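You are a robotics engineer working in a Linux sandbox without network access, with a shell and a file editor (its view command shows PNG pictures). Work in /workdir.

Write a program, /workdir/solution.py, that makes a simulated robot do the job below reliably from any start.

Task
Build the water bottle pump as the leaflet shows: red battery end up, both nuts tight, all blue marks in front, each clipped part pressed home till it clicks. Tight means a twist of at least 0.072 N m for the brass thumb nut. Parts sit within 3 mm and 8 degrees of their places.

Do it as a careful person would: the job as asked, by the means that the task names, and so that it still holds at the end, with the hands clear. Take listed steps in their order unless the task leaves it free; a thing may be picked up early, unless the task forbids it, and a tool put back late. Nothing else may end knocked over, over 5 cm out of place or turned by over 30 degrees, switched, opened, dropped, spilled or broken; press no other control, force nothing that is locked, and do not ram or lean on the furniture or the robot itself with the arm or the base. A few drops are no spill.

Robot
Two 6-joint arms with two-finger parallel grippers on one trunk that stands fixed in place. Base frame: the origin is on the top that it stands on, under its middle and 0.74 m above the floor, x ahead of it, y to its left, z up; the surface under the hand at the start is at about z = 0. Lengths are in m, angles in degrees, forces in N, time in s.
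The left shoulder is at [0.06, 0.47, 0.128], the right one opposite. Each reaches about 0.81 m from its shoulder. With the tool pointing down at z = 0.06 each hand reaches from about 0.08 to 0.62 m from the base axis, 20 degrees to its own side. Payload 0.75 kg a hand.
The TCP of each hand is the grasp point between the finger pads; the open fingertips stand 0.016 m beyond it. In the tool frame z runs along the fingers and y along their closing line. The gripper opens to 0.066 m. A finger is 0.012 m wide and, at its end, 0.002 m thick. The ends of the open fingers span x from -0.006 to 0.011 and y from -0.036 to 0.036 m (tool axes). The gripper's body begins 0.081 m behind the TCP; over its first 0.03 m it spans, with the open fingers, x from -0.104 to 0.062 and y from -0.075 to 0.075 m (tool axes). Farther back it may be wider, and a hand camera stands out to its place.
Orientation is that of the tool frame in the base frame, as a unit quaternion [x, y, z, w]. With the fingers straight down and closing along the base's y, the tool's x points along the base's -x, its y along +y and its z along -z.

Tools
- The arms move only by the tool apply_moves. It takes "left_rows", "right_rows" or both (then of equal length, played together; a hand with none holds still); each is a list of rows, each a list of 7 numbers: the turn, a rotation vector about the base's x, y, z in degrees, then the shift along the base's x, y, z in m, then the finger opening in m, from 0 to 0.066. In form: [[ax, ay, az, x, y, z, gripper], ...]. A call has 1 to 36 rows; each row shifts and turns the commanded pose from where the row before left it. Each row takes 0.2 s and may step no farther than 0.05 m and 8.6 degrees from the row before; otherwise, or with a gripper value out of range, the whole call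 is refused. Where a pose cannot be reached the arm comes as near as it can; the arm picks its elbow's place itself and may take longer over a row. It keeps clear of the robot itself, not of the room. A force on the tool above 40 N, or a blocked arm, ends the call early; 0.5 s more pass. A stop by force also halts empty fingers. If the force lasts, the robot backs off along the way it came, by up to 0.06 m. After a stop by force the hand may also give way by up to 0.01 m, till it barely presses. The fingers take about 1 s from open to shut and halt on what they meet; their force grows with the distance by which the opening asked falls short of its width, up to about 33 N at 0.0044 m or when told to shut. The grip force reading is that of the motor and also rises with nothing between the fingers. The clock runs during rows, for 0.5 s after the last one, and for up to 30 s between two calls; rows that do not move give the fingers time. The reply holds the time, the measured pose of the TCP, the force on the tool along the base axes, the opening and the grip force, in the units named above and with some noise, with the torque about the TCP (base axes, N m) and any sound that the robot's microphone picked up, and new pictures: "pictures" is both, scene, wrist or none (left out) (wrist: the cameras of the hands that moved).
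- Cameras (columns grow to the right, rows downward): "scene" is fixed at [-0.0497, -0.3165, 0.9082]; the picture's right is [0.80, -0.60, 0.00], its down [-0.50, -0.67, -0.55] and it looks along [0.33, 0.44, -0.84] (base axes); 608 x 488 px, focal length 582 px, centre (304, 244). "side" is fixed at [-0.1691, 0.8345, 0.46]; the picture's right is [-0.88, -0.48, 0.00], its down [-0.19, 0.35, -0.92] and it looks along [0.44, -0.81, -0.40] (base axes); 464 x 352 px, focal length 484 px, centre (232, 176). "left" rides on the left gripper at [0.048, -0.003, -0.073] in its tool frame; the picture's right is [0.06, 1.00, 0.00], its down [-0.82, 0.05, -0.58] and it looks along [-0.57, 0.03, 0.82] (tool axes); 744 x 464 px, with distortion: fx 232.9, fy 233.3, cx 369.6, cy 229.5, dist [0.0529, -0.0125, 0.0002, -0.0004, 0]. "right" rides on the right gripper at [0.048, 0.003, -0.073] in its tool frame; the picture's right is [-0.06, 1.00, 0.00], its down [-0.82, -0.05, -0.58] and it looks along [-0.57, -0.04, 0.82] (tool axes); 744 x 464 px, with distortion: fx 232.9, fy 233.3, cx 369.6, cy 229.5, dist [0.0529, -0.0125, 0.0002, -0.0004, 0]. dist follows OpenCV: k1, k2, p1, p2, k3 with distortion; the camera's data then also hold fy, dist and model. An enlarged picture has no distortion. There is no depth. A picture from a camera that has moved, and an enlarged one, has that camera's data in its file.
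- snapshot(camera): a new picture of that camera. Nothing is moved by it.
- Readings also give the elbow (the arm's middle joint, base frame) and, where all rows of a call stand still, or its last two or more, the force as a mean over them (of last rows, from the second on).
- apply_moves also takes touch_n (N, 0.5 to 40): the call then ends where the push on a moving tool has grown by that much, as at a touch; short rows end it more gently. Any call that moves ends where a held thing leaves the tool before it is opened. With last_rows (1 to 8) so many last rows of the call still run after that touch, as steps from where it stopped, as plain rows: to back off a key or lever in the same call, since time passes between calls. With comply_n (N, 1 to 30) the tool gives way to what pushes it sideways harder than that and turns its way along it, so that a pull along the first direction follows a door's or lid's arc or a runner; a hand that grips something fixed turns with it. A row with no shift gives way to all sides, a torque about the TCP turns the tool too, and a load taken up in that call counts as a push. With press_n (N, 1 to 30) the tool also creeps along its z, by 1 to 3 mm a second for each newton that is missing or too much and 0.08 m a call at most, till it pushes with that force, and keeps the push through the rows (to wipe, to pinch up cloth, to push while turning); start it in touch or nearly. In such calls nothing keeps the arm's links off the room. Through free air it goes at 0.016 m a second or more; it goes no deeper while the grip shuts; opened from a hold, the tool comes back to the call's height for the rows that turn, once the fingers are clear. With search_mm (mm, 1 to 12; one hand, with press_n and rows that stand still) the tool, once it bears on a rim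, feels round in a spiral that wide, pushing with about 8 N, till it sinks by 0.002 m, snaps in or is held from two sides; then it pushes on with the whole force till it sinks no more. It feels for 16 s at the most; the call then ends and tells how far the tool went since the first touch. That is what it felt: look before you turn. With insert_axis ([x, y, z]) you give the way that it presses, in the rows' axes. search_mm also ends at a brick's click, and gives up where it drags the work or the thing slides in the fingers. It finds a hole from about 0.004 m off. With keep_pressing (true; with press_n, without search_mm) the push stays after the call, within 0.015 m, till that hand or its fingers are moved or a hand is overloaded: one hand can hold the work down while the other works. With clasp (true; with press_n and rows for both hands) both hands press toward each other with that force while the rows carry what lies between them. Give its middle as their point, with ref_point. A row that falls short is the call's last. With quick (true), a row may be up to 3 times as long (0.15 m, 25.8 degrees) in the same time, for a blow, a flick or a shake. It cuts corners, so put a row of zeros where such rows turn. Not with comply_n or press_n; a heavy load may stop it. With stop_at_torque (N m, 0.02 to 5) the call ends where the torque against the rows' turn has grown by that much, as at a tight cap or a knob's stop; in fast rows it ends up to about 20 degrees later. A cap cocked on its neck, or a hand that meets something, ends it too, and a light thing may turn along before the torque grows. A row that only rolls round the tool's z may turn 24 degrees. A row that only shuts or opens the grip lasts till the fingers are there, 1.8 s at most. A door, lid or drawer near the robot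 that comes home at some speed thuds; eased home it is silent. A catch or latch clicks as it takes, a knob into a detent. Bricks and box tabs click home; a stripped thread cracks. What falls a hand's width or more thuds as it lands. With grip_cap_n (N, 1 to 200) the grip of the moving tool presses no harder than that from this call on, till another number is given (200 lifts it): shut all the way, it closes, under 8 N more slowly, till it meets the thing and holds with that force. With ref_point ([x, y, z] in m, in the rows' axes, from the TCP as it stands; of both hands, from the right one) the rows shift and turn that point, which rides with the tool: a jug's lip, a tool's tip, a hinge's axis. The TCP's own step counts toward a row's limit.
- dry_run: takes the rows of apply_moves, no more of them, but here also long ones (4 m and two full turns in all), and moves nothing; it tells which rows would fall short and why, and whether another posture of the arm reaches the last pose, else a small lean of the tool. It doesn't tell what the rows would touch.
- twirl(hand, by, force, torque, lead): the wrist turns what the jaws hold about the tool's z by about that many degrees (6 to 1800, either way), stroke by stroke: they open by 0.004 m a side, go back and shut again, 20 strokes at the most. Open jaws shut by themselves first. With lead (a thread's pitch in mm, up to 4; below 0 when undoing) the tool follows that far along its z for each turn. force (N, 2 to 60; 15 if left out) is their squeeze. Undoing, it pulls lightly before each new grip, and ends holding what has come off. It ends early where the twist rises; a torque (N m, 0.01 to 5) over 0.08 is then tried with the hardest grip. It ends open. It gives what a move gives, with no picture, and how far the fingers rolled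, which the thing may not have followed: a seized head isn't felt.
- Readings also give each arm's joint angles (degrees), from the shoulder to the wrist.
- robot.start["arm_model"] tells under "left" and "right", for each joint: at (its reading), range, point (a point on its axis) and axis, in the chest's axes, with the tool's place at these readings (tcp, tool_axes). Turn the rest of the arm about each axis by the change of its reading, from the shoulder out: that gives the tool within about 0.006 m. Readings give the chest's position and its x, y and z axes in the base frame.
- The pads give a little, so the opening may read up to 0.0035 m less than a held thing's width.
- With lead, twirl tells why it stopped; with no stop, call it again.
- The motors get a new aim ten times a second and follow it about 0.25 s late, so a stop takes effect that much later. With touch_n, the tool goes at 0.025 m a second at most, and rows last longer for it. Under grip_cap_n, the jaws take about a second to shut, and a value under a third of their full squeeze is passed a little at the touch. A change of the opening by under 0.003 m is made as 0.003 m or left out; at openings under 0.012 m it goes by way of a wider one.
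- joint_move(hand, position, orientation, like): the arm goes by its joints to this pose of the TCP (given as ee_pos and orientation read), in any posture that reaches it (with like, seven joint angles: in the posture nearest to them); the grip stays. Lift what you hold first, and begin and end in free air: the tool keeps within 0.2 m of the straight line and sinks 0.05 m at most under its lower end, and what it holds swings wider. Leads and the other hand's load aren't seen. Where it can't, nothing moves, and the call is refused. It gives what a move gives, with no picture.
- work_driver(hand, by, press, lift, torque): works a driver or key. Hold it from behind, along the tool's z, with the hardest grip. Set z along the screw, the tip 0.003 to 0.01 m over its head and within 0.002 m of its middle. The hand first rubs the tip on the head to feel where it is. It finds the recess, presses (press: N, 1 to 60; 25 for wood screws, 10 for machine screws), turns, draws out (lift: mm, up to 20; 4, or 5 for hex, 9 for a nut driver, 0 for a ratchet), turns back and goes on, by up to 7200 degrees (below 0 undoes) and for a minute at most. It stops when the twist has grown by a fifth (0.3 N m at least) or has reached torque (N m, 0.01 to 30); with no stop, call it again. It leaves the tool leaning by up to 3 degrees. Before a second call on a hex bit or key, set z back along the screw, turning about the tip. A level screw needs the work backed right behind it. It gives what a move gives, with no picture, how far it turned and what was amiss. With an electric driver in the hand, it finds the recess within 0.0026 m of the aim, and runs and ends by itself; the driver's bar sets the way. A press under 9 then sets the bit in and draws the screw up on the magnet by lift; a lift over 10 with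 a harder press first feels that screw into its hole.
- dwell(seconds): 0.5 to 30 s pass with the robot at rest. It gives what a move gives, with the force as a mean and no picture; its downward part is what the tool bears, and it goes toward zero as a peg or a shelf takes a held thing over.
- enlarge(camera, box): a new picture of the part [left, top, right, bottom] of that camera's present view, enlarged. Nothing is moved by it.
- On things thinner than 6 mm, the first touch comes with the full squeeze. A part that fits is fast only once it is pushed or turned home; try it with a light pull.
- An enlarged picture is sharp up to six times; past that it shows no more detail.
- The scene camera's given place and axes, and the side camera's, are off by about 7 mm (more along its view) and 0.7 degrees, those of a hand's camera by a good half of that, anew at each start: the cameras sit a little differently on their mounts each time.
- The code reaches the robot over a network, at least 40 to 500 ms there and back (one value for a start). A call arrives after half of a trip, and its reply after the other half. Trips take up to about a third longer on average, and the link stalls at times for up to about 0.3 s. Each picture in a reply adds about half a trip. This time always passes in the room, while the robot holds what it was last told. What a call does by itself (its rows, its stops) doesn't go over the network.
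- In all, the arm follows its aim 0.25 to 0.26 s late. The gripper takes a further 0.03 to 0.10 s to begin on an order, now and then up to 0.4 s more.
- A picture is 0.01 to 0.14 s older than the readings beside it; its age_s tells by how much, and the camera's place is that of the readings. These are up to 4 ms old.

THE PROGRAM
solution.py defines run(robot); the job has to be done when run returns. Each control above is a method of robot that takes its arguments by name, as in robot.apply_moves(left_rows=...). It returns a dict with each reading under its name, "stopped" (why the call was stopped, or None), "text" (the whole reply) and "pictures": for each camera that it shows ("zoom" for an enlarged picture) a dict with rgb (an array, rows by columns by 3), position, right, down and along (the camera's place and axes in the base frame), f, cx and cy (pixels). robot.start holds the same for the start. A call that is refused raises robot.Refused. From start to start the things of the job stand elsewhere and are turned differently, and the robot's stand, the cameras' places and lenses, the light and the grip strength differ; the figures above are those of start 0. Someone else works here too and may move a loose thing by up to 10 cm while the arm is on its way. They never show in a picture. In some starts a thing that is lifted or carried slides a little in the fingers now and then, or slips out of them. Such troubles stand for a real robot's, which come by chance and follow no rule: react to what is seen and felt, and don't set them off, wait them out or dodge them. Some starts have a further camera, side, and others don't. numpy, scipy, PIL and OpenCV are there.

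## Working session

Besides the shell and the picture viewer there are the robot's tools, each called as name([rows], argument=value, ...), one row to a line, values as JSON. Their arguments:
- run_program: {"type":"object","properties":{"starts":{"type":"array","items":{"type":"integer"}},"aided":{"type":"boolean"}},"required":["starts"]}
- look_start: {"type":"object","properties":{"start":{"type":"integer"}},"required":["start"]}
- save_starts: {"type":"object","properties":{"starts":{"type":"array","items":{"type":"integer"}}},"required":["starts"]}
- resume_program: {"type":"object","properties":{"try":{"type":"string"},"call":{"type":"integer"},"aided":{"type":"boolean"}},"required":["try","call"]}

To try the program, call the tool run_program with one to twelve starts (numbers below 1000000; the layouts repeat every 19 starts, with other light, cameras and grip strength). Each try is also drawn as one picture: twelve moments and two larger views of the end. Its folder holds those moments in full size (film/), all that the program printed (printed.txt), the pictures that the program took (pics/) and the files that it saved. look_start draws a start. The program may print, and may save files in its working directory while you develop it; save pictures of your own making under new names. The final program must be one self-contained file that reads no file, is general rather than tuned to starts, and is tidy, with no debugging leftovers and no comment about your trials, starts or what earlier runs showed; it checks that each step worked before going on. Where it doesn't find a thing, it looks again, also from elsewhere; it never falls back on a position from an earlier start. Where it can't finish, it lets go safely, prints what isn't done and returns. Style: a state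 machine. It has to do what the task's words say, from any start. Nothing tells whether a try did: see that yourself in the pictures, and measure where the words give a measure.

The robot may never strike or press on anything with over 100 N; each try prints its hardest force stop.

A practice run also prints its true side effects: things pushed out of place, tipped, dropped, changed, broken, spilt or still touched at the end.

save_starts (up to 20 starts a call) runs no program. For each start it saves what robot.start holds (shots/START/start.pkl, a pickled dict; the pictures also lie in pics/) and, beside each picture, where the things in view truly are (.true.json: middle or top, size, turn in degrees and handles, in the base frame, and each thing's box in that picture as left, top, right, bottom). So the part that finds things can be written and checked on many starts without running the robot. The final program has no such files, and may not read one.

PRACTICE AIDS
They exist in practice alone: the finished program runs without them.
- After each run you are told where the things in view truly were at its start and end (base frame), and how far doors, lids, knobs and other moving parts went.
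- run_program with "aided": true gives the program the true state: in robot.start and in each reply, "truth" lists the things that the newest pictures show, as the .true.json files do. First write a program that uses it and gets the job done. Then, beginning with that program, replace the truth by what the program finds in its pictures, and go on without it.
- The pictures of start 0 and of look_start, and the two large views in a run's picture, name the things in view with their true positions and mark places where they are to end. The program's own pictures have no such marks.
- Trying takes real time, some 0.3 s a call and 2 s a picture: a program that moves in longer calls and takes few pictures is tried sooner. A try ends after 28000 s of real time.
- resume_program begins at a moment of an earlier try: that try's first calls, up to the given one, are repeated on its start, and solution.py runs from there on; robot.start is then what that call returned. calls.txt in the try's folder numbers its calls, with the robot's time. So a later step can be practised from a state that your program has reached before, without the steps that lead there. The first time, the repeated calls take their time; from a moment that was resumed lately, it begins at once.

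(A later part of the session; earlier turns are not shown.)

```bash
cd /workdir && cat src/b_shapes.py src/c_parts.py
```

```text
# ---------------------------------------------------------------------------
# Shapes: they give the edges to look for and the distances to keep
# ---------------------------------------------------------------------------

CORE = -999.0


def spaced(length, step):
    """Fractions that divide a length into pieces of about one step."""
    count = max(1, round(length / step))
    return (np.arange(count) + 0.5) / count


class Solid:
    """A profile of (radius, height) corners in mm, swept round a rectangle of half sizes `half`.

    The profile runs anticlockwise; the radius CORE fills the middle.  `paint` names the colour of
    all faces, or of each face in turn."""

    def __init__(self, profile, paint, half=(0, 0), at=(0, 0, 0), step=1.0, rims=True):
        self.corners = np.array([complex(*corner) for corner in profile]) * MM
        self.half, self.step = np.array(half) * MM, step * MM
        self.at = at if np.shape(at) == (4, 4) else pose(None, np.array(at) * MM)
        self.back = inv(self.at)
        sides = np.roll(self.corners, -1) - self.corners
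        self.lengths = np.abs(sides)
        self.ways = sides / self.lengths
        self.normals = -1j * self.ways
        self.real = self.corners.real > 0.5 * CORE * MM
        self.paint = np.resize(paint.split(), len(profile))
        extent = self.half + self.corners.real.max()
        self.box = apply(self.at, list(itertools.product(
            (-extent[0], extent[0]), (-extent[1], extent[1]), (self.corners.imag.min(), self.corners.imag.max()))))
        self.hubs = self.half * np.array([[1, 1], [-1, 1], [-1, -1], [1, -1]])
        self.rims = np.concatenate([self.rim(i) for i in np.flatnonzero(self.real)], axis=1)
        if not rims:
            self.rims = self.rims[:, :0]

    def loop(self, corner, step):
        """Points round the solid at one place of the profile, with their level outward directions."""
        feet, outward = [], []
        for k in range(4):
            if corner.real > 0:
                turns = (k + spaced(corner.real * np.pi / 2, step)) * np.pi / 2
                feet.append(np.tile(self.hubs[k], (len(turns), 1)))
                outward.append(turns)
            side = self.hubs[(k + 1) % 4] - self.hubs[k]
            if norm(side) > 0:
                inset = max(0.0, -corner.real)
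                along = inset + spaced(norm(side) - 2 * inset, step) * (norm(side) - 2 * inset)
                feet.append(self.hubs[k] + np.outer(along, unit(side)))
                outward.append(np.full(len(along), (k + 1) * np.pi / 2))
        feet, turns = np.vstack(feet), np.concatenate(outward)
        outward = np.column_stack([np.cos(turns), np.sin(turns), 0 * turns])
        return np.column_stack([feet, np.full(len(feet), corner.imag)]) + corner.real * outward, outward

    def rim(self, i):
        """Points, tangents and the two faces' normals along the edge at corner i."""
        points, outward = self.loop(self.corners[i], self.step)
        faces = [n.real * outward + n.imag * EZ for n in (self.normals[i - 1], self.normals[i])]
        return np.array([points, np.cross(EZ, outward), *faces])

    def outline(self, eye):
        """The same along the lines where a curved face turns away from the eye."""
        lines = []
        for i in np.flatnonzero(self.real & np.roll(self.real, -1) & (self.normals.real > 0.2)):
            if self.lengths[i] < 0.9 * self.step:
                continue
            start, n = self.corners[i], self.normals[i]
            along = start + spaced(self.lengths[i], self.step) * self.lengths[i] * self.ways[i]
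            for k, hub in enumerate(self.hubs):
                if start.real == 0:
                    pairs = [(k * np.pi / 2, (k + 1) * np.pi / 2)]
                else:
                    sight = complex(*(eye[:2] - hub))
                    cosine = (start.real - n.imag * (eye[2] - start.imag) / n.real) / (abs(sight) + 1e-9)
                    turns = np.angle(sight) + np.array([-1, 1]) * np.arccos(np.clip(cosine, -1, 1))
                    pairs = [(t, t) for t in turns if abs(cosine) < 1 and int(t // (np.pi / 2)) % 4 == k]
                for pair in pairs:
                    out = [np.array([np.cos(t), np.sin(t), 0]) for t in pair]
                    points = np.r_[hub, 0] + np.outer(along.real, out[0]) + np.outer(along.imag, EZ)
                    rest = [self.ways[i].real * out[0] + self.ways[i].imag * EZ]
                    rest += [n.real * o + n.imag * EZ for o in out]
                    lines.append(np.array([points, *(np.broadcast_to(v, points.shape) for v in rest)]))
        return lines

    def edges(self, eye):
        """Points, tangents and outward directions of the edges that face the eye."""
        eye = apply(self.back, eye)
        points, tangents, first, second = np.concatenate([self.rims, *self.outline(eye)], axis=1)
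        sight = unit(eye - points)
        facing = np.maximum((sight * first).sum(1), (sight * second).sum(1)) > -1e-6
        R = self.at[:3, :3]
        return np.array([apply(self.at, points), tangents @ R.T, unit(first + second) @ R.T])[:, facing]

    def skin(self, step):
        """Points spread over the faces, with their normals and paints."""
        inner = -self.half.min()
        for i in np.flatnonzero(self.real | np.roll(self.real, -1)):
            start, end = (complex(max(c.real, inner), c.imag) for c in np.roll(self.corners, -i)[:2])
            if abs(end - start) > 1.4 * MM:
                for t in spaced(abs(end - start), step):
                    points, outward = self.loop(start + t * (end - start), step)
                    normals = self.normals[i].real * outward + self.normals[i].imag * EZ
                    yield apply(self.at, points), normals @ self.at[:3, :3].T, np.full(len(points), self.paint[i])

    def distance(self, points):
        points = apply(self.back, points)
        x, y = np.abs(points[:, 0]) - self.half[0], np.abs(points[:, 1]) - self.half[1]
        radius = np.hypot(np.maximum(x, 0), np.maximum(y, 0)) + np.minimum(np.maximum(x, y), 0)
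        local = ((radius + 1j * points[:, 2])[:, None] - self.corners) * self.ways.conj()
        gaps = np.abs(local - np.clip(local.real, 0, self.lengths))
        nearest = np.arange(len(points)), gaps.argmin(1)
        return np.where(local.imag[nearest] > 1e-9, -1, 1) * gaps[nearest]


def block(size, at, paint, step=1.0):
    """A box of `size` whose underside has its middle at `at`, in mm."""
    return Solid([(CORE, 0), (0, 0), (0, size[2]), (CORE, size[2])], paint, (size[0] / 2, size[1] / 2), at, step)


def filled(profile, paint, **options):
    return Solid([(CORE, profile[0][1]), *profile, (CORE, profile[-1][1])], paint, **options)


def tube(inner, outer, bottom, top, paint, **options):
    return Solid([(inner, bottom), (outer, bottom), (outer, top), (inner, top)], paint, **options)


def bar(start, end, radius, paint, rims=False):
    start, end = np.array(start, float), np.array(end, float)
    at = pose(swing(EZ, unit(end - start)), start * MM)
    return filled([(radius, 0), (radius, norm(end - start))], paint, at=at, rims=rims)


class Shape:
    def __init__(self, *solids):
        self.solids = solids
        box = np.vstack([solid.box for solid in solids])
        self.low, self.high = box.min(0), box.max(0)
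        self.middle, self.radius = (self.low + self.high) / 2, norm(self.high - self.low) / 2
        skin = [patch for solid in solids for patch in solid.skin(max(2.5 * MM, self.radius / 14))]
        self.points, self.normals, self.paints = (np.concatenate(column) for column in zip(*skin))
        self.hull = np.vstack([self.points, *(apply(solid.at, solid.rims[0, ::3]) for solid in solids)])

    def edges(self, eye):
        return np.concatenate([solid.edges(eye) for solid in self.solids], axis=1)

    def distance(self, points, far=0.02):
        """Signed distance; beyond `far` it is only a lower bound."""
        gaps = norm(np.maximum(np.maximum(self.low - points, points - self.high), 0))
        near = gaps < far
        if near.any():
            gaps[near] = np.min([solid.distance(points[near]) for solid in self.solids], axis=0)
        return gaps

    def hides(self, points, eye):
        """Which points cannot be seen from the eye because of this shape."""
        rays = unit(eye - points) + 1e-12
        crossings = np.array([self.low - points, self.high - points]) / rays
        travelled = np.maximum(crossings.min(0).max(1), 0.0) + 0.1 * MM
        end = np.minimum(crossings.max(0).min(1), norm(eye - points))
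        hidden = np.zeros(len(points), bool)
        live = np.flatnonzero(travelled < end)
        for k in range(24):
            if len(live) == 0:
                break
            gaps = self.distance(points[live] + travelled[live, None] * rays[live])
            hidden[live] = gaps < 0
            travelled[live] += gaps + (0.4 + 0.12 * k) * MM
            live = live[(gaps >= 0) & (travelled[live] < end[live])]
        return hidden


@dataclass(eq=False)
class Body:
    shape: Shape
    T: np.ndarray

    @property
    def middle(self):
        return apply(self.T, self.shape.middle)

    def distance(self, points, far=0.02):
        return self.shape.distance((points - self.T[:3, 3]) @ self.T[:3, :3], far)

    def hides(self, points, eye):
        back = inv(self.T)
        return self.shape.hides(apply(back, points), apply(back, eye))


# ---------------------------------------------------------------------------
# The kit's parts, in mm, each upright as it sits in the pump with its front toward -x
# ---------------------------------------------------------------------------

OVAL = (0, 18)
BASE = Shape(
    filled([(28.55, 22.5), (28.55, 33), (25.4, 33), (25.4, 36.3), (23.3, 39)], "pale", half=OVAL, step=2),
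    Solid([(8.05, 39), (12.4, 39), (12.4, 44.85), (9.35, 45), (8.05, 42.7)], "pale", at=(0, 11, 0)),
    Solid([(9.4, 39), (12.1, 39), (12.1, 52.9), (10.7, 53), (9.4, 50.7)], "dark", at=(0, -15.5, 0)),
    *(filled([(1.98, 39), (1.98, 115.5)], "steel", at=(0, y, 0), rims=False) for y in (-34, 34)))
VALVE = Shape(filled([(7.5, 0), (7.5, 11), (3, 16)], "red"))
BATTERY = Shape(filled([(9, 0), (9, 53), (9, 64)], "blue blue red red red"), filled([(4, 64), (4, 65)], "steel"))
HEAD = Shape(Solid([(8, 0), (13, 0), (13, 9.5), (13, 12.5), (13, 21.5), (12.5, 22), (5, 22), (5, 12), (8, 12)],
                   "cream cream dark cream cream cream cream cream cream"))
MOTOR = Shape(filled([(4, 0), (4, 7)], "brass"), filled([(12, 7), (12, 35), (12, 39)], "steel steel dark dark dark"))
SPACER = Shape(Solid([(2.6, 0), (6, 0), (6, 66.5), (5.5, 67), (2.6, 67)], "white"))
NUT = Shape(Solid([(2.3, 0), (7.3, 0), (7.3, 9.3), (6.7, 10), (2.3, 10)], "brass"))
RING = Shape(Solid([(9, 0), (15, 0), (15, 7.5), (14.5, 8), (9, 8)], "sky"))
KEY = Shape(filled([(3.5, 0), (3.5, 7)], "steel"), filled([(12, 7), (12, 14)], "steel"))
SHELL = Shape(Solid([(26.5, 0), (28.5, 0), (28.5, 94), (26.5, 94)], "black", half=OVAL, step=2))
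LID = Shape(
    filled([(24, 0), (26, 2), (26, 6), (28.5, 6), (28.5, 17), (26.5, 19)], "dark", half=OVAL, step=2),
    Solid([(4, 19), (8, 19), (8, 26.5), (7.5, 27), (4, 27)], "white", at=(0, -15, 0)),
    Solid([(4, 19), (7, 19), (7, 26), (5.5, 26), (4, 24.5)], "steel", at=(0, 26, 0)))
SPOUT = Shape(
    filled([(2.5, 0), (3.5, 1.5), (3.5, 8)], "steel"), filled([(7.5, 8), (7.5, 25)], "black"),
    bar((0, 0, 25), (0, 0, 40), 3.5, "steel"), bar((0, 0, 40), (0, 9, 49), 3.5, "steel"),
    bar((0, 9, 49), (0, 62, 49), 3.5, "steel"), bar((0, 62, 49), (0, 70, 42), 3.5, "steel"),
    bar((0, 70, 42), (0, 70, 27), 3.5, "steel"))
CIRCUIT = Shape(
    block((22, 80, 1.6), (0, 0, 0), "green"), block((40, 44, 1.6), (0, 0, 0), "green"),
    block((14, 14, 9), (0, 0, 1.6), "black"), block((8, 12, 0.6), (-16, 0, 4.6), "blue"),
    filled([(3, 10.6), (3, 11)], "red"),
    *(Solid([(3, 0), (3.01, 0), (3.01, 1.6), (3, 1.6)], "green", at=(0, y, 0)) for y in (-32, 32)))
BOARD_TOP = 9 * MM
BOARD = Shape(
    block((270, 620, 9), (-20, 0, -9), "board", step=6),
    tube(9.45, 12.7, 0, 11, "dark", at=(-35, 100, 0)), tube(4.4, 13, 0, 6.6, "dark", at=(-105, 225, 0)),
    tube(3.7, 10.4, 0, 7.3, "dark", at=(-105, -245, 0)), tube(3.9, 9.2, 0, 8.5, "dark", at=(50, -283, 0)),
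    block((16, 5.5, 44), (50, -245, 0), "dark", step=2), filled([(36, 0), (36, 13.7)], "dark", step=2),
    *(block((32, 7.4, 12), (50, y, 0), "dark", step=2) for y in (142, 188)),
    *(block((9, 34, 28), (x, 0, 0), "dark", step=2) for x in (-33.2, 33.2)))
```

```bash
cd /workdir && cat src/d_vision.py src/e_arm.py
```

```text
# ---------------------------------------------------------------------------
# Vision: shapes are fitted to the edges in pictures
# ---------------------------------------------------------------------------

def camera_pose(picture):
    axes = np.column_stack([picture["right"], picture["down"], picture["along"]])
    return pose(Rotation.from_matrix(axes).as_matrix(), picture["position"])


def sample(image, pixels):
    """Bilinear samples at pixels given as column + i row; zero outside the image."""
    flat = np.asarray(pixels, np.complex64).ravel()
    padded = np.resize(flat, (-(-len(flat) // 256), 256))
    values = cv2.remap(image, padded.view(np.float32).reshape(-1, 256, 2), None, cv2.INTER_LINEAR)
    return values.reshape(padded.size, -1)[:len(flat)].reshape(np.shape(pixels) + image.shape[2:])


def response(field_, pixels, normals):
    """How strongly an edge field shows an edge across the given normals."""
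    values, doubled = sample(field_, pixels), normals * normals
    return values[..., 0] * doubled.real + values[..., 1] * doubled.imag


class View:
    """A picture without distortion, the pose T of its camera and its field of colour edges.

    Pixels are complex numbers.  The field holds each edge's strength at twice its angle."""

    def __init__(self, picture, T, masks=()):
        self.rgb, self.T, self.f = picture["rgb"], T, picture["f"]
        self.centre = complex(picture["cx"], picture["cy"]) - (0.5 + 0.5j)
        self.clear = np.ones(self.rgb.shape[:2], np.float32)
        self.clear[:3], self.clear[-3:], self.clear[:, :3], self.clear[:, -3:] = 0, 0, 0, 0
        for corners in masks:
            pixels = self.project(corners)
            outline = np.clip(np.column_stack([pixels.real, pixels.imag]), -3e4, 3e4).astype(np.int32)
            cv2.fillConvexPoly(self.clear, cv2.convexHull(outline), 0)
        tones = cv2.GaussianBlur(np.sqrt(self.rgb.astype(np.float32) + 12), (0, 0), 0.9)
        gx, gy = cv2.Scharr(tones, -1, 1, 0, scale=1 / 32), cv2.Scharr(tones, -1, 0, 1, scale=1 / 32)
        total = np.ones((1, 3), np.float32)
        self.field = cv2.merge([cv2.transform(gx * gx - gy * gy, total), cv2.transform(2 * gx * gy, total)])
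        strength = cv2.magnitude(self.field[..., 0], self.field[..., 1])
        self.noise = 8 * np.median(strength[::5, ::5]) + 0.004
        self.levels = {0: self.field * (self.clear / (strength + 2 * self.noise))[..., None]}

    @property
    def eye(self):
        return self.T[:3, 3]

    def blurred(self, sigma):
        sigma = round(sigma)
        if sigma not in self.levels:
            self.levels[sigma] = cv2.GaussianBlur(self.levels[0], (0, 0), sigma) * np.float32(np.hypot(1, sigma / 2))
        return self.levels[sigma]

    def local(self, points):
        return (points - self.eye) @ self.T[:3, :3]

    def project(self, points):
        local = self.local(points)
        return self.centre + self.f * (local[..., 0] + 1j * local[..., 1]) / np.maximum(local[..., 2], 0.004)

    def scale(self, points):
        """Pixels per metre at the points."""
        return self.f / np.maximum(self.local(points)[..., 2], 0.004)

    def trace(self, points, tangents):
        """Pixels of edge points and the unit normals of the edges in the picture."""
        pixels = self.project(points)
        along = self.project(points + 0.1 * MM * tangents) - pixels
        return pixels, 1j * along / (np.abs(along) + 1e-12)

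    def shows(self, points):
        return sample(self.clear, self.project(points)) > 0.99

    def nearest_edges(self, pixels, normals, spread):
        """For each point the offset along its normal of the likeliest edge, and that edge's clarity."""
        reach = int(2.5 * np.max(spread)) + 2
        offsets = np.arange(-reach, reach + 1.0)
        line = pixels[:, None] + offsets * normals[:, None]
        strength = np.sqrt(np.maximum(response(self.field, line, normals[:, None]), 0))
        left, middle, right = strength[:, :-2], strength[:, 1:-1], strength[:, 2:]
        clarity = (middle >= left) * (middle > right) * middle ** 2 / (middle ** 2 + self.noise)
        merit = clarity * middle ** 0.25 * np.exp(-0.5 * (offsets[1:-1] / spread[:, None]) ** 2)
        best = np.arange(len(pixels)), merit.argmax(1)
        curve = np.maximum(2 * middle[best] - left[best] - right[best], 1e-9)
        return offsets[1:-1][best[1]] + np.clip(0.5 * (right[best] - left[best]) / curve, -1, 1), clarity[best]


def unhidden(view, points, outward, bodies):
    keep = np.ones(len(points), bool)
    for body in bodies:
        keep[keep] = ~body.hides((points + 0.25 * MM * outward)[keep], view.eye)
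    return keep


def visible_edges(view, bodies, others=(), most=500, border=60):
    """Points and tangents of the bodies' edges that the view should show."""
    found = []
    for body in bodies:
        points, tangents, outward = body.shape.edges(apply(inv(body.T), view.eye))
        found.append([apply(body.T, points), tangents @ body.T[:3, :3].T, outward @ body.T[:3, :3].T])
    edges = np.concatenate(found, axis=1)
    pixels, (height, width) = view.project(edges[0]), view.clear.shape
    inside = (np.abs(pixels.real - width / 2) < width / 2 + border) & (np.abs(pixels.imag - height / 2) < height / 2 + border)
    across = norm(np.cross(edges[1], unit(edges[0] - view.eye)))
    edges = edges[:, inside & (across > np.arange(len(across)) * 0.618 % 1)]
    if edges.shape[1] > 2 * most:
        edges = edges[:, np.linspace(0, edges.shape[1] - 1, 2 * most).astype(int)]
    return edges[:2, unhidden(view, edges[0], edges[2], [*bodies, *others])]


def spread_of(turns, shifts, axes=np.eye(3), lever=np.zeros(3)):
    """Covariance of a twist from deviations (degrees, mm) along `axes`, turning about a point at -lever."""
    basis = np.zeros((6, 6))
    basis[:3, :3] = axes * turns * DEG
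    basis[3:, 3:] = axes * shifts * MM
    basis[3:, :3] = np.cross(basis[:3, :3].T, lever).T
    return basis @ basis.T


@dataclass
class Fit:
    T: np.ndarray
    score: float
    count: int
    spread: np.ndarray


def refine(sights, start, prior, spread, widths=(1.5, 1.2, 0.8, 0.5, 0.3, 0.2)):
    """Robust least squares for the pose of edges; sights are (view, points, tangents) in the edges' frame."""
    T, stiffness = start, inv(spread)
    result = Fit(T, 0.0, 0, spread)
    for width in widths:
        H, g = stiffness.copy(), stiffness @ twist_between(T, prior)
        agreement = []
        for view, points, tangents in sights:
            if len(points) == 0:
                continue
            points, tangents = apply(T, points), tangents @ T[:3, :3].T
            shown = view.shows(points)
            if not shown.any():
                continue
            points = points[shown]
            pixels, normals = view.trace(points, tangents[shown])
            scale = view.scale(points)
            search = np.clip(width * MM * scale, 0.8 + 1.5 * width, 14)
            offsets, clarity = view.nearest_edges(pixels, normals, search)
            radial = -((pixels - view.centre) * normals.conj()).real / view.f
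            pull = scale[:, None] * np.column_stack([normals.real, normals.imag, radial]) @ view.T[:3, :3].T
            J = np.hstack([np.cross(points - T[:3, 3], pull), pull])
            weights = clarity / (1 + (offsets / search) ** 2) ** 2 / (1 + (0.25 * MM * scale) ** 2)
            H += J.T @ (weights[:, None] * J)
            g += J.T @ (weights * offsets)
            agreement.append(clarity * np.exp(-0.5 * offsets ** 2 / (0.6 + (0.1 * MM * scale) ** 2)))
        if not agreement:
            return Fit(T, 0.0, 0, spread)
        T = nudged(T, np.linalg.solve(H, g))
        agreement = np.concatenate(agreement)
        result = Fit(T, agreement.sum() / (len(agreement) + 8), len(agreement), inv(H))
    return result


def best_shifts(view, points, tangents, reach):
    """Scores and shifts across the line of sight, up to `reach`, that lay edges well onto the picture."""
    thin = max(1, len(points) // 130)
    points, tangents = points[::thin], tangents[::thin]
    pixels, normals = view.trace(points, tangents)
    scale = np.median(view.scale(points))
    pitch = max(1.5, reach * scale / 14)
    steps = np.arange(-14, 15) * pitch
    steps = steps[np.abs(steps) <= reach * scale + pitch]
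    grid = steps + 1j * steps[:, None]
    scores = response(view.blurred(0.6 * pitch), pixels + grid[..., None], normals).mean(-1).astype(np.float32)
    peaks = (scores == cv2.dilate(scores, np.ones((3, 3)))) & (scores > 0.6 * scores.max())
    return [(score, view.T[:3, :2] @ [move.real, move.imag] / scale) for score, move in zip(scores[peaks], grid[peaks])]


def scattered(spread, count):
    """Twists drawn from a covariance, the first of them zero."""
    draws = np.random.default_rng(count).normal(size=(count, 6))
    draws[0] = 0
    return draws @ np.linalg.cholesky(spread).T


def fit_bodies(views, bodies, frame, spread, reach, others=(), tries=3, guesses=1):
    """Fit the pose of a frame that carries the bodies; they may lie `reach` off in the first view."""
    def sights_at(T):
        moved, back = [Body(body.shape, T @ inv(frame) @ body.T) for body in bodies], inv(T)
        edges = [visible_edges(view, moved, others) for view in views]
        return [(view, apply(back, e[0]), e[1] @ T[:3, :3]) for view, e in zip(views, edges)]

    sights = sights_at(frame)
    view, points, tangents = sights[0]
    starts = []
    if reach > 0 and len(points) > 8:
        middle = points.mean(0)
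        ray = unit(apply(frame, middle) - view.eye)
        for twist in scattered(spread, guesses):
            T = nudged(frame, twist)
            aside = apply(frame, middle) - apply(T, middle)
            T = shift(*(aside - ray * (aside @ ray))) @ T
            starts += [(score, shift(*move) @ T)
                       for score, move in best_shifts(view, apply(T, points), tangents @ T[:3, :3].T, reach)]
    starts = [T for _, T in sorted(starts, key=lambda start: -start[0])[:tries]] or [frame]
    best = max((refine(sights, T, frame, spread) for T in starts), key=lambda fit: fit.score)
    return refine(sights_at(best.T), best.T, frame, spread, widths=(0.6, 0.3, 0.2, 0.15, 0.15))


def board_guesses(view):
    """Fits of the board to a picture that shows the table, the best first."""
    rim = BOARD.solids[0].rim(2)[:2, ::3]
    points, tangents = apply(BOARD.solids[0].at, rim[0]), rim[1]
    places = np.stack(np.meshgrid(np.arange(0.15, 0.56, 0.01), np.arange(-0.3, 0.31, 0.01), BOARD_TOP), -1)
    edges, peaks = view.blurred(5 * MM * view.scale(places.mean((0, 1, 2)))), []
    for yaw in range(-30, 31, 2):
        T = turn(EZ, yaw)
        scores = response(edges, *view.trace(apply(T, points) + places, apply(T, tangents))).mean(-1).astype(np.float32)
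        tops = scores == cv2.dilate(scores, np.ones((5, 5)))
        peaks += [(score, shift(*place[0]) @ T) for score, place in zip(scores[tops], places[tops])]
    fits = [fit_bodies([view], [Body(BOARD, T), Body(BASE, T)], T, spread_of([0.7, 0.7, 2], 15), 0.015, tries=4, guesses=20)
            for _, T in sorted(peaks, key=lambda peak: -peak[0])[:4]]
    return sorted(fits, key=lambda fit: -fit.score)


# ---------------------------------------------------------------------------
# Arms: calibration of joints and camera, and moves that allow for sag and friction
# ---------------------------------------------------------------------------

WIDE_OPEN = 0.066
DOWN = np.diag([-1.0, 1.0, -1.0])


class Trouble(Exception):
    """A step did not work out."""


def carry_twist(lever):
    """The matrix that restates a twist about a point `lever` farther on."""
    matrix = np.eye(6)
    matrix[3:, :3] = np.cross(np.eye(3), lever).T
    return matrix


def paced(length, speed):
    """Marks along a way, one for each row, that close up toward its end."""
    left, step = [0.0], min(3 * MM, 0.2 * speed)
    while left[-1] + 1.7 * step < length or left[-1] + 0.2 * speed < length:
        left.append(left[-1] + step)
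        step = min(2.5 * step, 0.2 * speed)
    return length - np.array(left[::-1])


class Calibration:
    """The errors of an arm's joint zeros, of its stand and of its camera's mount."""

    DOUBT = np.r_[np.array([1, 0.6, 0.6, 3, 3, 3, 0.4, 0.4, 1.5]) * DEG, np.array([15, 15, 5]) * MM,
                  np.full(3, 0.5 * DEG), np.full(3, 5 * MM)]
    FLOOR = spread_of(0.06, 0.15)

    def __init__(self, chain, mount):
        self.chain, self.drawn_mount, self.sightings = chain, mount, []
        self.spread = np.diag(self.DOUBT ** 2)
        self.adopt(np.zeros(18))

    def adopt(self, errors):
        shoulder = shift(*self.chain.shoulder)
        self.errors, self.zeros = errors, errors[:6]
        self.stand = nudged(shoulder, errors[6:12]) @ inv(shoulder)
        self.mount = nudged(self.drawn_mount, errors[12:])

    def tool(self, q):
        return self.stand @ self.chain.forward(q + self.zeros)

    def influence(self, q, point):
        """How the errors move a frame at `point` that rides with the camera."""
        T = self.tool(q)
        return np.hstack([carry_twist(point - T[:3, 3]) @ self.chain.jacobian(q + self.zeros),
                          carry_twist(point - self.chain.shoulder),
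                          carry_twist(point - apply(T, self.mount[:3, 3])) @ np.kron(np.eye(2), T[:3, :3])])

    def doubt(self, q, point):
        J = self.influence(q, point)
        return J @ self.spread @ J.T + self.FLOOR

    def add(self, q, seen, known, spread):
        """Learn from a thing whose pose is `known` and that the camera has `seen` in its own frame."""
        self.sightings.append((q, seen, known, inv(spread + self.FLOOR)))
        for trust in (1e6, 1e6, 100, 20, 20):
            H = np.diag(self.DOUBT ** -2)
            g = -H @ self.errors
            for q, seen, known, weight in self.sightings:
                miss = twist_between(self.tool(q) @ self.mount @ seen, known)
                weight = weight / (1 + miss @ weight @ miss / trust)
                J = self.influence(q, known[:3, 3])
                H, g = H + J.T @ weight @ J, g + J.T @ weight @ miss
            self.adopt(self.errors + np.linalg.solve(H, g))
        self.spread = inv(H)


class Arm:
    SAG = np.array([0, 2.4, 2.3, 5, 2, 0]) * DEG
    FRICTION = np.array([0.31, 0.1, 0.1, 0.2, 0.17, 0.25]) * DEG
    LOAD_FRICTION = np.array([0, 1.3, 1.4, 0, 0, 0]) * DEG
    STIFFNESS = np.array([150, 320, 300, 25, 75, 20])

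    def __init__(self, robot, name):
        start = robot.start
        self.robot, self.name = robot, name
        self.chain = Chain(start["arm_model"][name], np.array(start["chest position"]))
        self.lens = start["pictures"][name]
        self.note(start)
        self.calibration = Calibration(self.chain, inv(self.chain.forward(self.q)) @ camera_pose(self.lens))
        self.aim, self.opening = self.q, WIDE_OPEN
        self.trim, self.lessons = np.zeros(6), 0

    def note(self, reply):
        R = Rotation.from_quat(reply[self.name + "_orientation"]).as_matrix()
        self.q = self.chain.inverse(pose(R, reply[self.name + "_ee_pos"]))
        self.width, self.reply = reply[self.name + "_grip_width"], reply

    @property
    def T(self):
        return self.calibration.tool(self.q)

    @property
    def camera(self):
        return self.T @ self.calibration.mount

    def joints(self, T):
        """The readings at which the tool has the pose (or poses) T, and the room that the joints have there."""
        q = self.chain.inverse(inv(self.calibration.stand) @ T)
        read = q - self.calibration.zeros
        return read, np.minimum(self.chain.room(read), q[..., 2] - self.chain.crook - 6 * DEG)

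    def play(self, q):
        """The middle and the half width of the band in which the joints may rest beside their aims."""
        T, points, axes = self.chain.links(q)
        levers = (np.cross(EZ, apply(T, -0.1 * EZ) - points) * axes).sum(1)
        return self.SAG * levers + self.trim, self.FRICTION + self.LOAD_FRICTION * np.abs(levers)

    def aim_for(self, q, ways=0):
        sag, friction = self.play(q)
        return q - sag + ways * friction

    def rows_to(self, start, aim):
        step = twist_between(self.chain.forward(start), self.chain.forward(aim))
        if norm(step[:3]) > 8.5 * DEG or norm(step[3:]) > 0.049:
            return self.rows_to(start, (start + aim) / 2) + self.rows_to((start + aim) / 2, aim)
        return [[*(step[:3] / DEG).tolist(), *step[3:].tolist(), float(self.opening)]]

    def send(self, aims, **options):
        """Play joint aims, one row each."""
        rows = [row for start, aim in zip([self.aim, *aims], aims) for row in self.rows_to(start, aim)]
        self.aim = aims[-1]
        for first in range(0, len(rows), 36):
            self.note(self.robot.apply_moves(**{self.name + "_rows": rows[first:first + 36]}, **options))
            if self.reply["stopped"]:
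                self.aim = self.q
                raise Trouble(self.reply["stopped"])

    def take_aim(self):
        """Make the commanded pose known by commanding the present one; only in free air."""
        aim = self.aim_for(self.q)
        T = self.chain.forward(aim)
        self.note(self.robot.joint_move(hand=self.name, position=T[:3, 3].tolist(), like=self.chain.to_reading(aim),
                                        orientation=Rotation.from_matrix(T[:3, :3]).as_quat().tolist()))
        self.aim = aim

    def follow(self, path, speed=0.22):
        """Go through joint readings, slowing down toward the last."""
        self.trim, self.lessons = np.zeros(6), 0
        path = np.array([self.q, *path])
        legs = np.diff(path, axis=0)
        twists = np.array([self.chain.jacobian(q + leg / 2) @ leg for q, leg in zip(path, legs)])
        marks = np.r_[0, np.cumsum(np.maximum(norm(twists[:, 3:]), 0.32 * norm(twists[:, :3])) + 1e-9)]
        aims = []
        for mark in paced(marks[-1], speed):
            i = min(np.searchsorted(marks, mark), len(legs)) - 1
            q = path[i] + legs[i] * (mark - marks[i]) / (marks[i + 1] - marks[i])
            aims.append(self.aim_for(q, np.sign(legs[i])))
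        self.send(aims + aims[-1:])

    def slide(self, move, speed=0.08, first=np.zeros(3), free=True):
        """Shift the tool by `first` at once and by `move` in a straight line; its aim does not turn."""
        T, aim, q, aims = self.chain.forward(self.aim), self.aim, self.q, []
        start = self.T[:3, 3] + first
        for mark in [*paced(norm(move), speed), norm(move)]:
            sag, friction = self.play(q)
            J, steer = self.chain.jacobian(q + self.calibration.zeros)[3:], inv(self.chain.jacobian(aim))[:, 3:]
            wanted, across = start + mark * unit(move) - self.calibration.tool(q)[:3, 3], unit(J[:, 0])
            lead = np.zeros(3)
            if abs(wanted @ across) < 0.25 * MM:
                wanted -= across * (wanted @ across)
                lead = across * (q - sag - aim)[0] / (steer[0] @ across)
            for _ in range(200):
                miss = wanted - J @ (np.clip(q, aim + steer @ lead + sag - friction, aim + steer @ lead + sag + friction) - q)
                if norm(miss) < 0.15 * MM:
                    break
                lead += 0.5 * miss
            T = shift(*lead) @ T
            aim = self.chain.inverse(T)
            q = np.clip(q, aim + sag - friction, aim + sag + friction)
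            aims.append(aim)
        self.send(aims)
        if free:
            self.lessons += 1
            self.trim += (self.q - q) / min(self.lessons + 0.3, 3)

    def approach(self, point, goal, way, stops):
        """Bring a point of the tool toward its goal along a line, correcting it at each distance in `stops`."""
        for left in stops:
            miss = goal - left * way - apply(self.T, point)
            self.slide(way * (miss @ way), first=miss - way * (miss @ way))

    def grip(self, opening, **options):
        self.opening = opening
        self.send([self.aim], **options)

    def picture(self, points):
        """An enlarged picture of the hand's camera that just holds the points."""
        lens, local = self.lens, apply(inv(self.camera), points)
        rays = local[:, :2] / np.maximum(local[:, 2:], 0.01)
        square = np.minimum((rays ** 2).sum(1, keepdims=True), 4)
        pixels = rays * (1 + lens["dist"][0] * square + lens["dist"][1] * square ** 2) * lens["f"] + [lens["cx"], lens["cy"]]
        full = np.array(lens["rgb"].shape[1::-1])
        size = np.clip(np.ptp(pixels, axis=0), full[1] / 6, full)
        corner = np.clip((pixels.min(0) + pixels.max(0) - size) / 2, 0, full - size)
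        picture = self.robot.enlarge(camera=self.name, box=np.r_[corner, corner + size].tolist())["pictures"]["zoom"]
        self.q = self.chain.inverse(camera_pose(picture) @ inv(self.calibration.drawn_mount))
        return picture
```

```bash
cd /workdir && cat dev.py bundle.py exp/grip.py tru.py mont.py
```

```text
import pickle,glob,os,json,sys
import numpy as np, cv2
from PIL import Image
from lib import *
np.set_printoptions(precision=2,suppress=True,linewidth=200)
def rundir(k):
    if os.path.isdir(str(k)): return k
    if k in (None,'last'): return sorted(glob.glob('/workdir/runs/*'),key=os.path.getmtime)[-1]
    k=str(k)
    if ':' in k:
        a,b=k.split(':'); return sorted(glob.glob(f'/workdir/runs/{int(a):03d}_start{b}'))[0]
    return sorted(glob.glob(f'/workdir/runs/{int(k):03d}_*'))[0]
def load(k=None):
    d=rundir(k); out=[]
    with open(d+'/rec.pkl','rb') as f:
        while True:
            try: out.append(pickle.load(f))
            except EOFError: break
    return out
def chains(s=None):
    s=s or pickle.load(open('/workdir/shots/1/start.pkl','rb'))
    return {h:Chain(s['arm_model'][h],np.array(s['chest position'])) for h in ('left','right')}
def rd(r,h='left'): return pose(Rotation.from_quat(r[h+'_orientation']).as_matrix(),r[h+'_ee_pos'])
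def loadp(k=None):
    """records with lazily loaded pictures: p['file']"""
    d=rundir(k);R=load(k)
    import collections
    G=collections.defaultdict(dict)
    for f in glob.glob(d+'/pics/*.png'):
        n,c=os.path.basename(f)[:-4].split('_',1);G[int(n)][c]=f
    ns=iter(sorted(G))
    for n,kw,r in R:
        if r['pictures']:
            g=G[next(ns,None)]
            for c,p in r['pictures'].items(): p['file']=g.get(c)
    return R
def pic(p):
    return dict(p,rgb=np.array(Image.open(p['file']).convert('RGB')))
def draw(view,bodies,others=(),crop=True,size=460,col=(255,255,0),pad=25):
    E=visible_edges(view,bodies,others,most=3000)
    px=view.project(E[0]);px=px[view.shows(E[0])] if len(px) else px;H,W=view.clear.shape
    l,t,r,b=0,0,W,H
    if crop and len(px):
        l,r=int(max(0,px.real.min()-pad)),int(min(W,px.real.max()+pad));t,b=int(max(0,px.imag.min()-pad)),int(min(H,px.imag.max()+pad))
    s=size/max(r-l,b-t)
    im=(255*(view.rgb[t:b,l:r]/255.)**0.7).astype(np.uint8)
    im=cv2.resize(im,None,fx=s,fy=s,interpolation=cv2.INTER_CUBIC if s>1 else cv2.INTER_AREA)
    for p in px:
        x,y=int((p.real+.5-l)*s),int((p.imag+.5-t)*s)
        if 0<=x<im.shape[1] and 0<=y<im.shape[0]: im[y:y+1+(size>500),x:x+2]=col
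    return im
def tile(ims,out,cols=4):
    w=max(i.shape[1] for i in ims);rows=[ims[i:i+cols] for i in range(0,len(ims),cols)]
    hs=[max(i.shape[0] for i in r) for r in rows]
    W=np.zeros((sum(hs),w*min(cols,len(ims)),3),np.uint8);y=0
    for r,h in zip(rows,hs):
        for k,i in enumerate(r): W[y:y+i.shape[0],k*w:k*w+i.shape[1]]=i
        y+=h
    Image.fromarray(W).save(out)
def undist(p):
    p=pic(p) if p.get('rgb') is None else p
    if 'dist' not in p: return p
    K=np.array([[p['f'],0,p['cx']-.5],[0,p['fy'],p['cy']-.5],[0,0,1]]);K2=K.copy();K2[1,1]=p['f']
    return dict(p,rgb=cv2.undistort(p['rgb'],K,p['dist'],None,K2))
U6=np.array([DEG]*3+[MM]*3)
def trueframe(s): return shift(.345,.035 if int(s)%19 in(4,6,9,12,17,18) else .085,.009)
def ortho(v,T,a,b,ra,rb,res,grid=10,gam=.55):
    """plane through T's origin spanned by axes a (right), b (up); mm"""
    x,y=np.meshgrid(np.arange(*ra,res),np.arange(rb[1],rb[0],-res))
    im=sample(v.rgb,v.project(apply(T,(x[...,None]*a+y[...,None]*b)*MM)));im=(255*(im/255.)**gam).astype(np.uint8);o=im.copy()
    for u in range(-(-ra[0]//grid)*grid,ra[1],grid):
        c=int((u-ra[0])/res);cv2.line(o,(c,0),(c,len(o)),(255,255,0));cv2.putText(im,str(u),(c-10,12),0,.38,(0,255,255))
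    for u in range(-(-rb[0]//grid)*grid,rb[1],grid):
        c=int((rb[1]-u)/res);cv2.line(o,(0,c),(o.shape[1],c),(255,255,0));cv2.putText(im,str(u),(0,c-2),0,.38,(0,255,255))
    return cv2.addWeighted(im,.8,o,.2,0)
from dev import *
from scipy.spatial import cKDTree
class Params(dict):
    def __call__(s,k,v): return s.setdefault(k,float(v))
def rows(view,T,shape,pert,eps,others=(),width=0.3):
    """returns Jpose,Jparam,offsets,weights"""
    b=Body(shape,T);pts,tan=visible_edges(view,[b],others,most=700)
    k=view.shows(pts) if len(pts) else np.zeros(0,bool);pts,tan=pts[k],tan[k]
    if len(pts)<10: return None
    px,n=view.trace(pts,tan);sc=view.scale(pts);search=np.clip(width*MM*sc,1.1,14)
    off,cl=view.nearest_edges(px,n,search)
    radial=-((px-view.centre)*n.conj()).real/view.f
    pull=sc[:,None]*np.column_stack([n.real,n.imag,radial])@view.T[:3,:3].T
    J=np.hstack([np.cross(pts-T[:3,3],pull),pull])
    w=cl/(1+(off/search)**2)**2/(1+(0.25*MM*sc)**2)
    loc=apply(inv(T),pts);eye=apply(inv(T),view.eye);K=[]
    for sh in pert:
        E=sh.edges(eye)[0];d,i=cKDTree(E).query(loc);D=(E[i]-loc)/eps;D[d>4*eps*MM]=0
        K.append(((D@T[:3,:3].T)*pull).sum(1))
    return J,np.array(K).T,off,w
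def bundle(make,groups,iters=6,P=None,widths=(1,.7,.5,.3,.2,.15,.15,.15,.15,.15,.15,.15),minscore=0.3):
    """groups: list of dict(views,T,prior,spread,others)"""
    P=P if P is not None else Params();shape=make(P);keys=list(P);eps=1e-3
    for it in range(iters):
        shape=make(P);pert=[]
        for k in keys:
            Q=Params(P);Q[k]+=eps;pert.append(make(Q))
        H=np.eye(len(keys))*3.;g=np.zeros(len(keys));sc=[];back=[]
        for G in groups:
            sights=[]
            for v in G['views']:
                e=visible_edges(v,[Body(shape,G['T'])],G.get('others',()));sights.append((v,apply(inv(G['T']),e[0]),e[1]@G['T'][:3,:3]))
            f=refine(sights,G['T'],G['prior'],G['spread'],widths=(widths[it],)*3);G['T']=f.T;G['score']=f.score;sc.append(f.score)
            if f.score<minscore: continue
            r=[x for x in (rows(v,f.T,shape,pert,eps,G.get('others',()),widths[it]) for v in G['views']) if x]
            if not r: continue
            J,K,o,w=(np.concatenate(c) for c in zip(*r))
            A=inv(J.T@(w[:,None]*J)+inv(G['spread']));B=J.T@(w[:,None]*K);gj=J.T@(w*o)+inv(G['spread'])@twist_between(f.T,G['prior'])
            H+=K.T@(w[:,None]*K)-B.T@A@B;g+=K.T@(w*o)-B.T@A@gj;back.append((G,A,B,gj))
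        d=np.linalg.solve(H,g)
        for G,A,B,gj in back: G['T']=nudged(G['T'],A@(gj-B@d))
        for k,x in zip(keys,d): P[k]+=x
        print(it,'score',np.percentile(sc,[10,50,90]),'step',np.abs(d).max().round(3))
    print(' '.join(f'{k}={P[k]:.2f}' for k in keys))
    return P
def scan(groups,shape,solid,r0,r1,z0,z1,res=0.1,mag=None,minscore=0.4,n=48):
    r,z=np.meshgrid(np.arange(r0,r1,res),np.arange(z1,z0,-res));acc=np.zeros(r.shape);cnt=0
    for G in groups:
        if G['score']<minscore: continue
        T=G['T']@solid.at
        for v in G['views']:
            for t in (np.arange(n)+np.random.rand())*2*np.pi/n:
                o=np.array([np.cos(t),np.sin(t),0]);hub=np.r_[solid.half*np.sign(o[:2]),0]
                c=np.array([[r0,z1],[r[0,-1],z1],[r[0,-1],z[-1,0]],[r0,z[-1,0]]])
                X=apply(T,hub+np.outer(c[:,0],o)*MM+np.outer(c[:,1],EZ)*MM)
                px,nn=v.trace(X,np.tile(T[:3,:3]@np.cross(EZ,o),(4,1)))
                h,w=r.shape
                M=cv2.getPerspectiveTransform(np.float32([[0,0],[w-1,0],[w-1,h-1],[0,h-1]]),np.float32(np.column_stack([px.real,px.imag])))
                F=cv2.warpPerspective(v.field,M,(w,h),flags=cv2.WARP_INVERSE_MAP|cv2.INTER_LINEAR);d=(nn**2).mean()
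                acc+=np.sqrt(np.maximum(F[...,0]*d.real+F[...,1]*d.imag-0.8*np.hypot(F[...,0],F[...,1]),0));cnt+=1
    acc-=cv2.GaussianBlur(acc,(0,0),0.5/res);acc=np.clip(acc/acc.max(),0,1)**0.6
    mag=mag or min(900/r.shape[0],600/r.shape[1])
    im=cv2.cvtColor(cv2.resize((acc*255).astype(np.uint8),None,fx=mag,fy=mag,interpolation=cv2.INTER_CUBIC),cv2.COLOR_GRAY2RGB)
    X=lambda a:int(((a-r0)/res+.5)*mag);Y=lambda a:int(((z1-a)/res+.5)*mag)
    for a in range(int(np.ceil(r0)),int(r1)+1): cv2.line(im,(X(a),0),(X(a),6),(0,255,0));a%2 or cv2.putText(im,str(a),(X(a)-7,18),0,.4,(0,255,0))
    for a in range(int(np.ceil(z0)),int(z1)+1): cv2.line(im,(0,Y(a)),(6,Y(a)),(0,255,0));a%2 or cv2.putText(im,str(a),(8,Y(a)+4),0,.4,(0,255,0))
    for c in solid.corners[solid.real]/MM: cv2.circle(im,(X(c.real),Y(c.imag)),5,(255,0,0),1)
    pk=(acc==cv2.dilate(acc,np.ones((7,7))))&(acc>0.45)
    print('peaks',[(round(float(a),1),round(float(b),1),round(float(c),2)) for a,b,c in sorted(zip(r[pk],z[pk],acc[pk]),key=lambda x:-x[2])[:8]])
    return im
GAZE = unit(np.array([0, -0.46, 1]))
def viewpoint(arm,R,target,distance):
    return pose(R,target-R@apply(arm.calibration.mount,distance*GAZE))
def ball(c,r): return c+r*unit(np.array([p for p in itertools.product((-1,0,1),repeat=3) if any(p)],float))
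pts=np.array([[x,y,z] for x in(-.104,0,.062) for y in(-.075,0,.075) for z in(-.081,-.15)]+[[0,y,z] for y in(-.04,0,.04) for z in(.016,-.04)])
def safe(T):
    P=apply(T,pts)
    return P[:,2].min()>0.16 and (P[:,0]-0.53*P[:,2]).max()<0.47
def calibrate(arm,F,n=14):
    rng=np.random.default_rng(1);cal=arm.calibration;B=apply(F,[0,0,.06]);K=F@shift(z=.045)
    for k in range(n):
        C=[]
        for i in range(400):
            R=rot(np.r_[rng.normal(size=2)*.45,0])@rot(EZ*rng.uniform(-3.14,3.14))@DOWN
            T=viewpoint(arm,R,B,rng.uniform(.2,.36) if k>1 else .3);q,room=arm.joints(T)
            if room>.08 and safe(T):
                gain=np.linalg.slogdet(cal.doubt(q,K[:3,3])@inv(cal.FLOOR))[1]
                C.append((gain-.8*np.abs(q-arm.q).max(),i,q))
        q=next(q for _,_,q in sorted(C,reverse=True) if all(safe(cal.tool(arm.q+(q-arm.q)*t)) for t in np.linspace(1,.1,10)))
        arm.follow([q]);S=cal.doubt(arm.q,K[:3,3]);reach=2.5*np.sqrt(np.trace(S[3:,3:])/2)
        p=arm.picture(ball(B,.07+reach));v=View(p,arm.camera)
        f=fit_bodies([v],[Body(BASE,F),Body(BOARD,F)],K,4*S+spread_of(1,3),reach+.003,tries=8 if k<3 else 3,guesses=40 if k<3 else 5)
        log(arm.name,k,round(reach/MM,1),f.score,f.count,(twist_between(K,f.T)/([DEG]*3+[MM]*3)).round(2),(np.sqrt(np.diag(f.spread))/([DEG]*3+[MM]*3)).round(2))
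        if f.score>.45: cal.add(arm.q,inv(v.T)@f.T,K,f.spread)
    U=np.r_[[DEG]*9,[MM]*3,[DEG]*3,[MM]*3];log((cal.errors/U).round(2));log((np.sqrt(np.diag(cal.spread))/U).round(2))
def run(robot):
    robot=Rec(robot);p=robot.start['pictures']['scene']
    T=board_guesses(View(p,camera_pose(p)))[0].T
    F=pose(rot(EZ*rotvec(T)[2]),[*T[:2,3],BOARD_TOP])
    L,R=Arm(robot,'left'),Arm(robot,'right')
    R.take_aim();L.take_aim()
    home=lambda A:A.follow([A.joints(pose(DOWN,[.3,.45 if A is L else -.45,.24]))[0]])
    home(R);calibrate(L,F);home(L);calibrate(R,F);home(R)
    out=[]
    def shot(A,B,c,r,tag):
        p=A.picture(ball(apply(B.T,c),r));out.append((tag,p,A.camera,B.T,B.width,B.calibration.mount))
    P=np.array([.28,.14,.25])
    for d,c,r in ((.5,[0,0,-.09],.16),(.24,[0,0,-.03],.065)):
        L.follow([L.joints(pose(DOWN,P))[0]])
        Rr=rot(EX*70*DEG)@rot(EZ*np.pi/2)@DOWN
        q,room=R.joints(viewpoint(R,Rr,P-c,d));log(q/DEG,room)
        if room<0: continue
        R.follow([q])
        for a in (-180,-135,-90,-45,0,45,90):
            L.follow([L.joints(pose(rot(EZ*a*DEG)@DOWN,P))[0]]);L.grip(.066)
            L.picture(ball(L.T[:3,3],.05));shot(R,L,c,r,(d,a,66))
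            if d<.3 and a in(-90,0,90):
                for g in (.016,0):
                    L.grip(g);shot(R,L,c,r,(d,a,g*1000));shot(R,L,[0,0,.003],.02,(0,a,g*1000))
                L.grip(.066)
    for g in (.066,.04,.016,0):
        L.grip(g);shot(L,L,[0,0,0],.07,('own',g));shot(L,L,[0,0,.01],.012+g/2,('tip',g))
    _pk.dump(out,open('out.pkl','wb'));log(robot.spent)
import json,glob,sys
def things(s):
    out={}
    for f in sorted(glob.glob(f'/workdir/shots/{s}/pics/*.true.json')):
        for t in json.load(open(f))['things']:
            out[(t['name'],tuple(t['centre']))]=t
    return [out[k] for k in sorted(out)]
if __name__=='__main__':
    for s in sys.argv[1:]:
        print('start',s)
        for t in things(s): print('  ',{k:v for k,v in t.items() if k!='box'})
import sys
from PIL import Image
def mont(files,out,cols=3,rot=False,scale=1):
    ims=[Image.open(f).convert('RGB') for f in files]
    if rot: ims=[i.rotate(180) for i in ims]
    if scale!=1: ims=[i.resize((int(i.width*scale),int(i.height*scale)),Image.LANCZOS) for i in ims]
    w=max(i.width for i in ims);h=max(i.height for i in ims)
    rows=(len(ims)+cols-1)//cols
    W=Image.new('RGB',(w*min(cols,len(ims)),h*rows))
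    for k,i in enumerate(ims): W.paste(i,(w*(k%cols),h*(k//cols)))
    W.save(out)
if __name__=='__main__':
    mont(sys.argv[4:],sys.argv[1],int(sys.argv[2]),scale=float(sys.argv[3]))
```

View /workdir/start0/pics/000_scene.png

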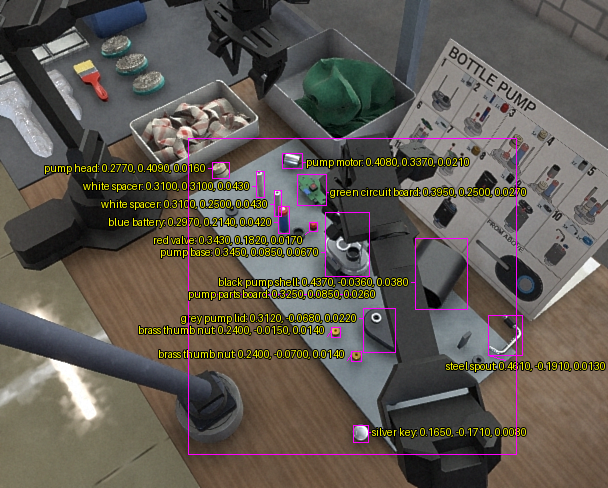

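```bash
cd /workdir && python3 tru.py 1 && ls v pics runs | head -120
```

```text
start 1
   {'name': 'black pump shell', 'centre': [0.453, 0.046, 0.038], 'size': [0.093, 0.057, 0.094], 'yaw': 82.0, 'tilt': 90, 'foot_top_z': [0.009, 0.066]}
   {'name': 'blue battery', 'centre': [0.3, 0.205, 0.042], 'size': [0.018, 0.018, 0.065], 'yaw': 109.0, 'tilt': 0, 'foot_top_z': [0.009, 0.074]}
   {'name': 'blue lamp ring', 'centre': [0.354, -0.236, 0.009], 'size': [0.032, 0.03, 0.008], 'yaw': 103.0, 'tilt': 20, 'foot_top_z': [-0.001, 0.019]}
   {'name': 'brass thumb nut', 'centre': [0.256, -0.093, 0.014], 'size': [0.015, 0.015, 0.01], 'yaw': -54.0, 'tilt': 0, 'foot_top_z': [0.009, 0.019]}
   {'name': 'brass thumb nut', 'centre': [0.269, -0.051, 0.014], 'size': [0.015, 0.015, 0.01], 'yaw': 146.0, 'tilt': 0, 'foot_top_z': [0.009, 0.019]}
   {'name': 'green circuit board', 'centre': [0.395, 0.25, 0.027], 'size': [0.08, 0.04, 0.011], 'yaw': -90.0, 'tilt': 0, 'foot_top_z': [0.021, 0.032]}
   {'name': 'grey pump lid', 'centre': [0.32, -0.05, 0.022], 'size': [0.093, 0.057, 0.027], 'yaw': -90.0, 'tilt': 0, 'foot_top_z': [0.009, 0.036]}
   {'name': 'pump base', 'centre': [0.345, 0.085, 0.067], 'size': [0.093, 0.057, 0.117], 'yaw': -90.0, 'tilt': 0, 'foot_top_z': [0.009, 0.126]}
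   {'name': 'pump head', 'centre': [0.203, 0.235, 0.02], 'size': [0.026, 0.026, 0.022], 'yaw': -34.0, 'tilt': 0, 'foot_top_z': [0.009, 0.031]}
   {'name': 'pump motor', 'centre': [0.422, 0.345, 0.021], 'size': [0.024, 0.024, 0.039], 'yaw': -33.0, 'tilt': 90, 'foot_top_z': [0.009, 0.033]}
   {'name': 'pump parts board', 'centre': [0.325, 0.085, 0.026], 'size': [0.62, 0.27, 0.053], 'yaw': -90.0, 'tilt': 0, 'foot_top_z': [0.0, 0.053]}
   {'name': 'red valve', 'centre': [0.258, 0.033, 0.017], 'size': [0.015, 0.015, 0.016], 'yaw': 173.0, 'tilt': 0, 'foot_top_z': [0.009, 0.025]}
   {'name': 'silver key', 'centre': [0.279, -0.147, 0.017], 'size': [0.024, 0.024, 0.015], 'yaw': -37.0, 'tilt': 0, 'foot_top_z': [0.009, 0.024]}
   {'name': 'steel spout', 'centre': [0.465, -0.122, 0.013], 'size': [0.081, 0.015, 0.053], 'yaw': -98.0, 'tilt': 90, 'foot_top_z': [0.005, 0.02]}
   {'name': 'white spacer', 'centre': [0.31, 0.25, 0.043], 'size': [0.012, 0.012, 0.067], 'yaw': -90.0, 'tilt': 0, 'foot_top_z': [0.009, 0.076]}
   {'name': 'white spacer', 'centre': [0.31, 0.31, 0.043], 'size': [0.012, 0.012, 0.067], 'yaw': -90.0, 'tilt': 0, 'foot_top_z': [0.009, 0.076]}
pics:

runs:
002_start0
003_start1
003_start5
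003_start9
004_start1
005_start1
005_start4
005_start5
006_start2
006_start3
007_start2
007_start24
007_start3
008_start2
008_start3
009_start3
010_start2
010_start3
011_start5

v:
a.png
b.png
c.png
cal.pkl
grip.pkl
sc0.png
sc1.png
sc2.png
```

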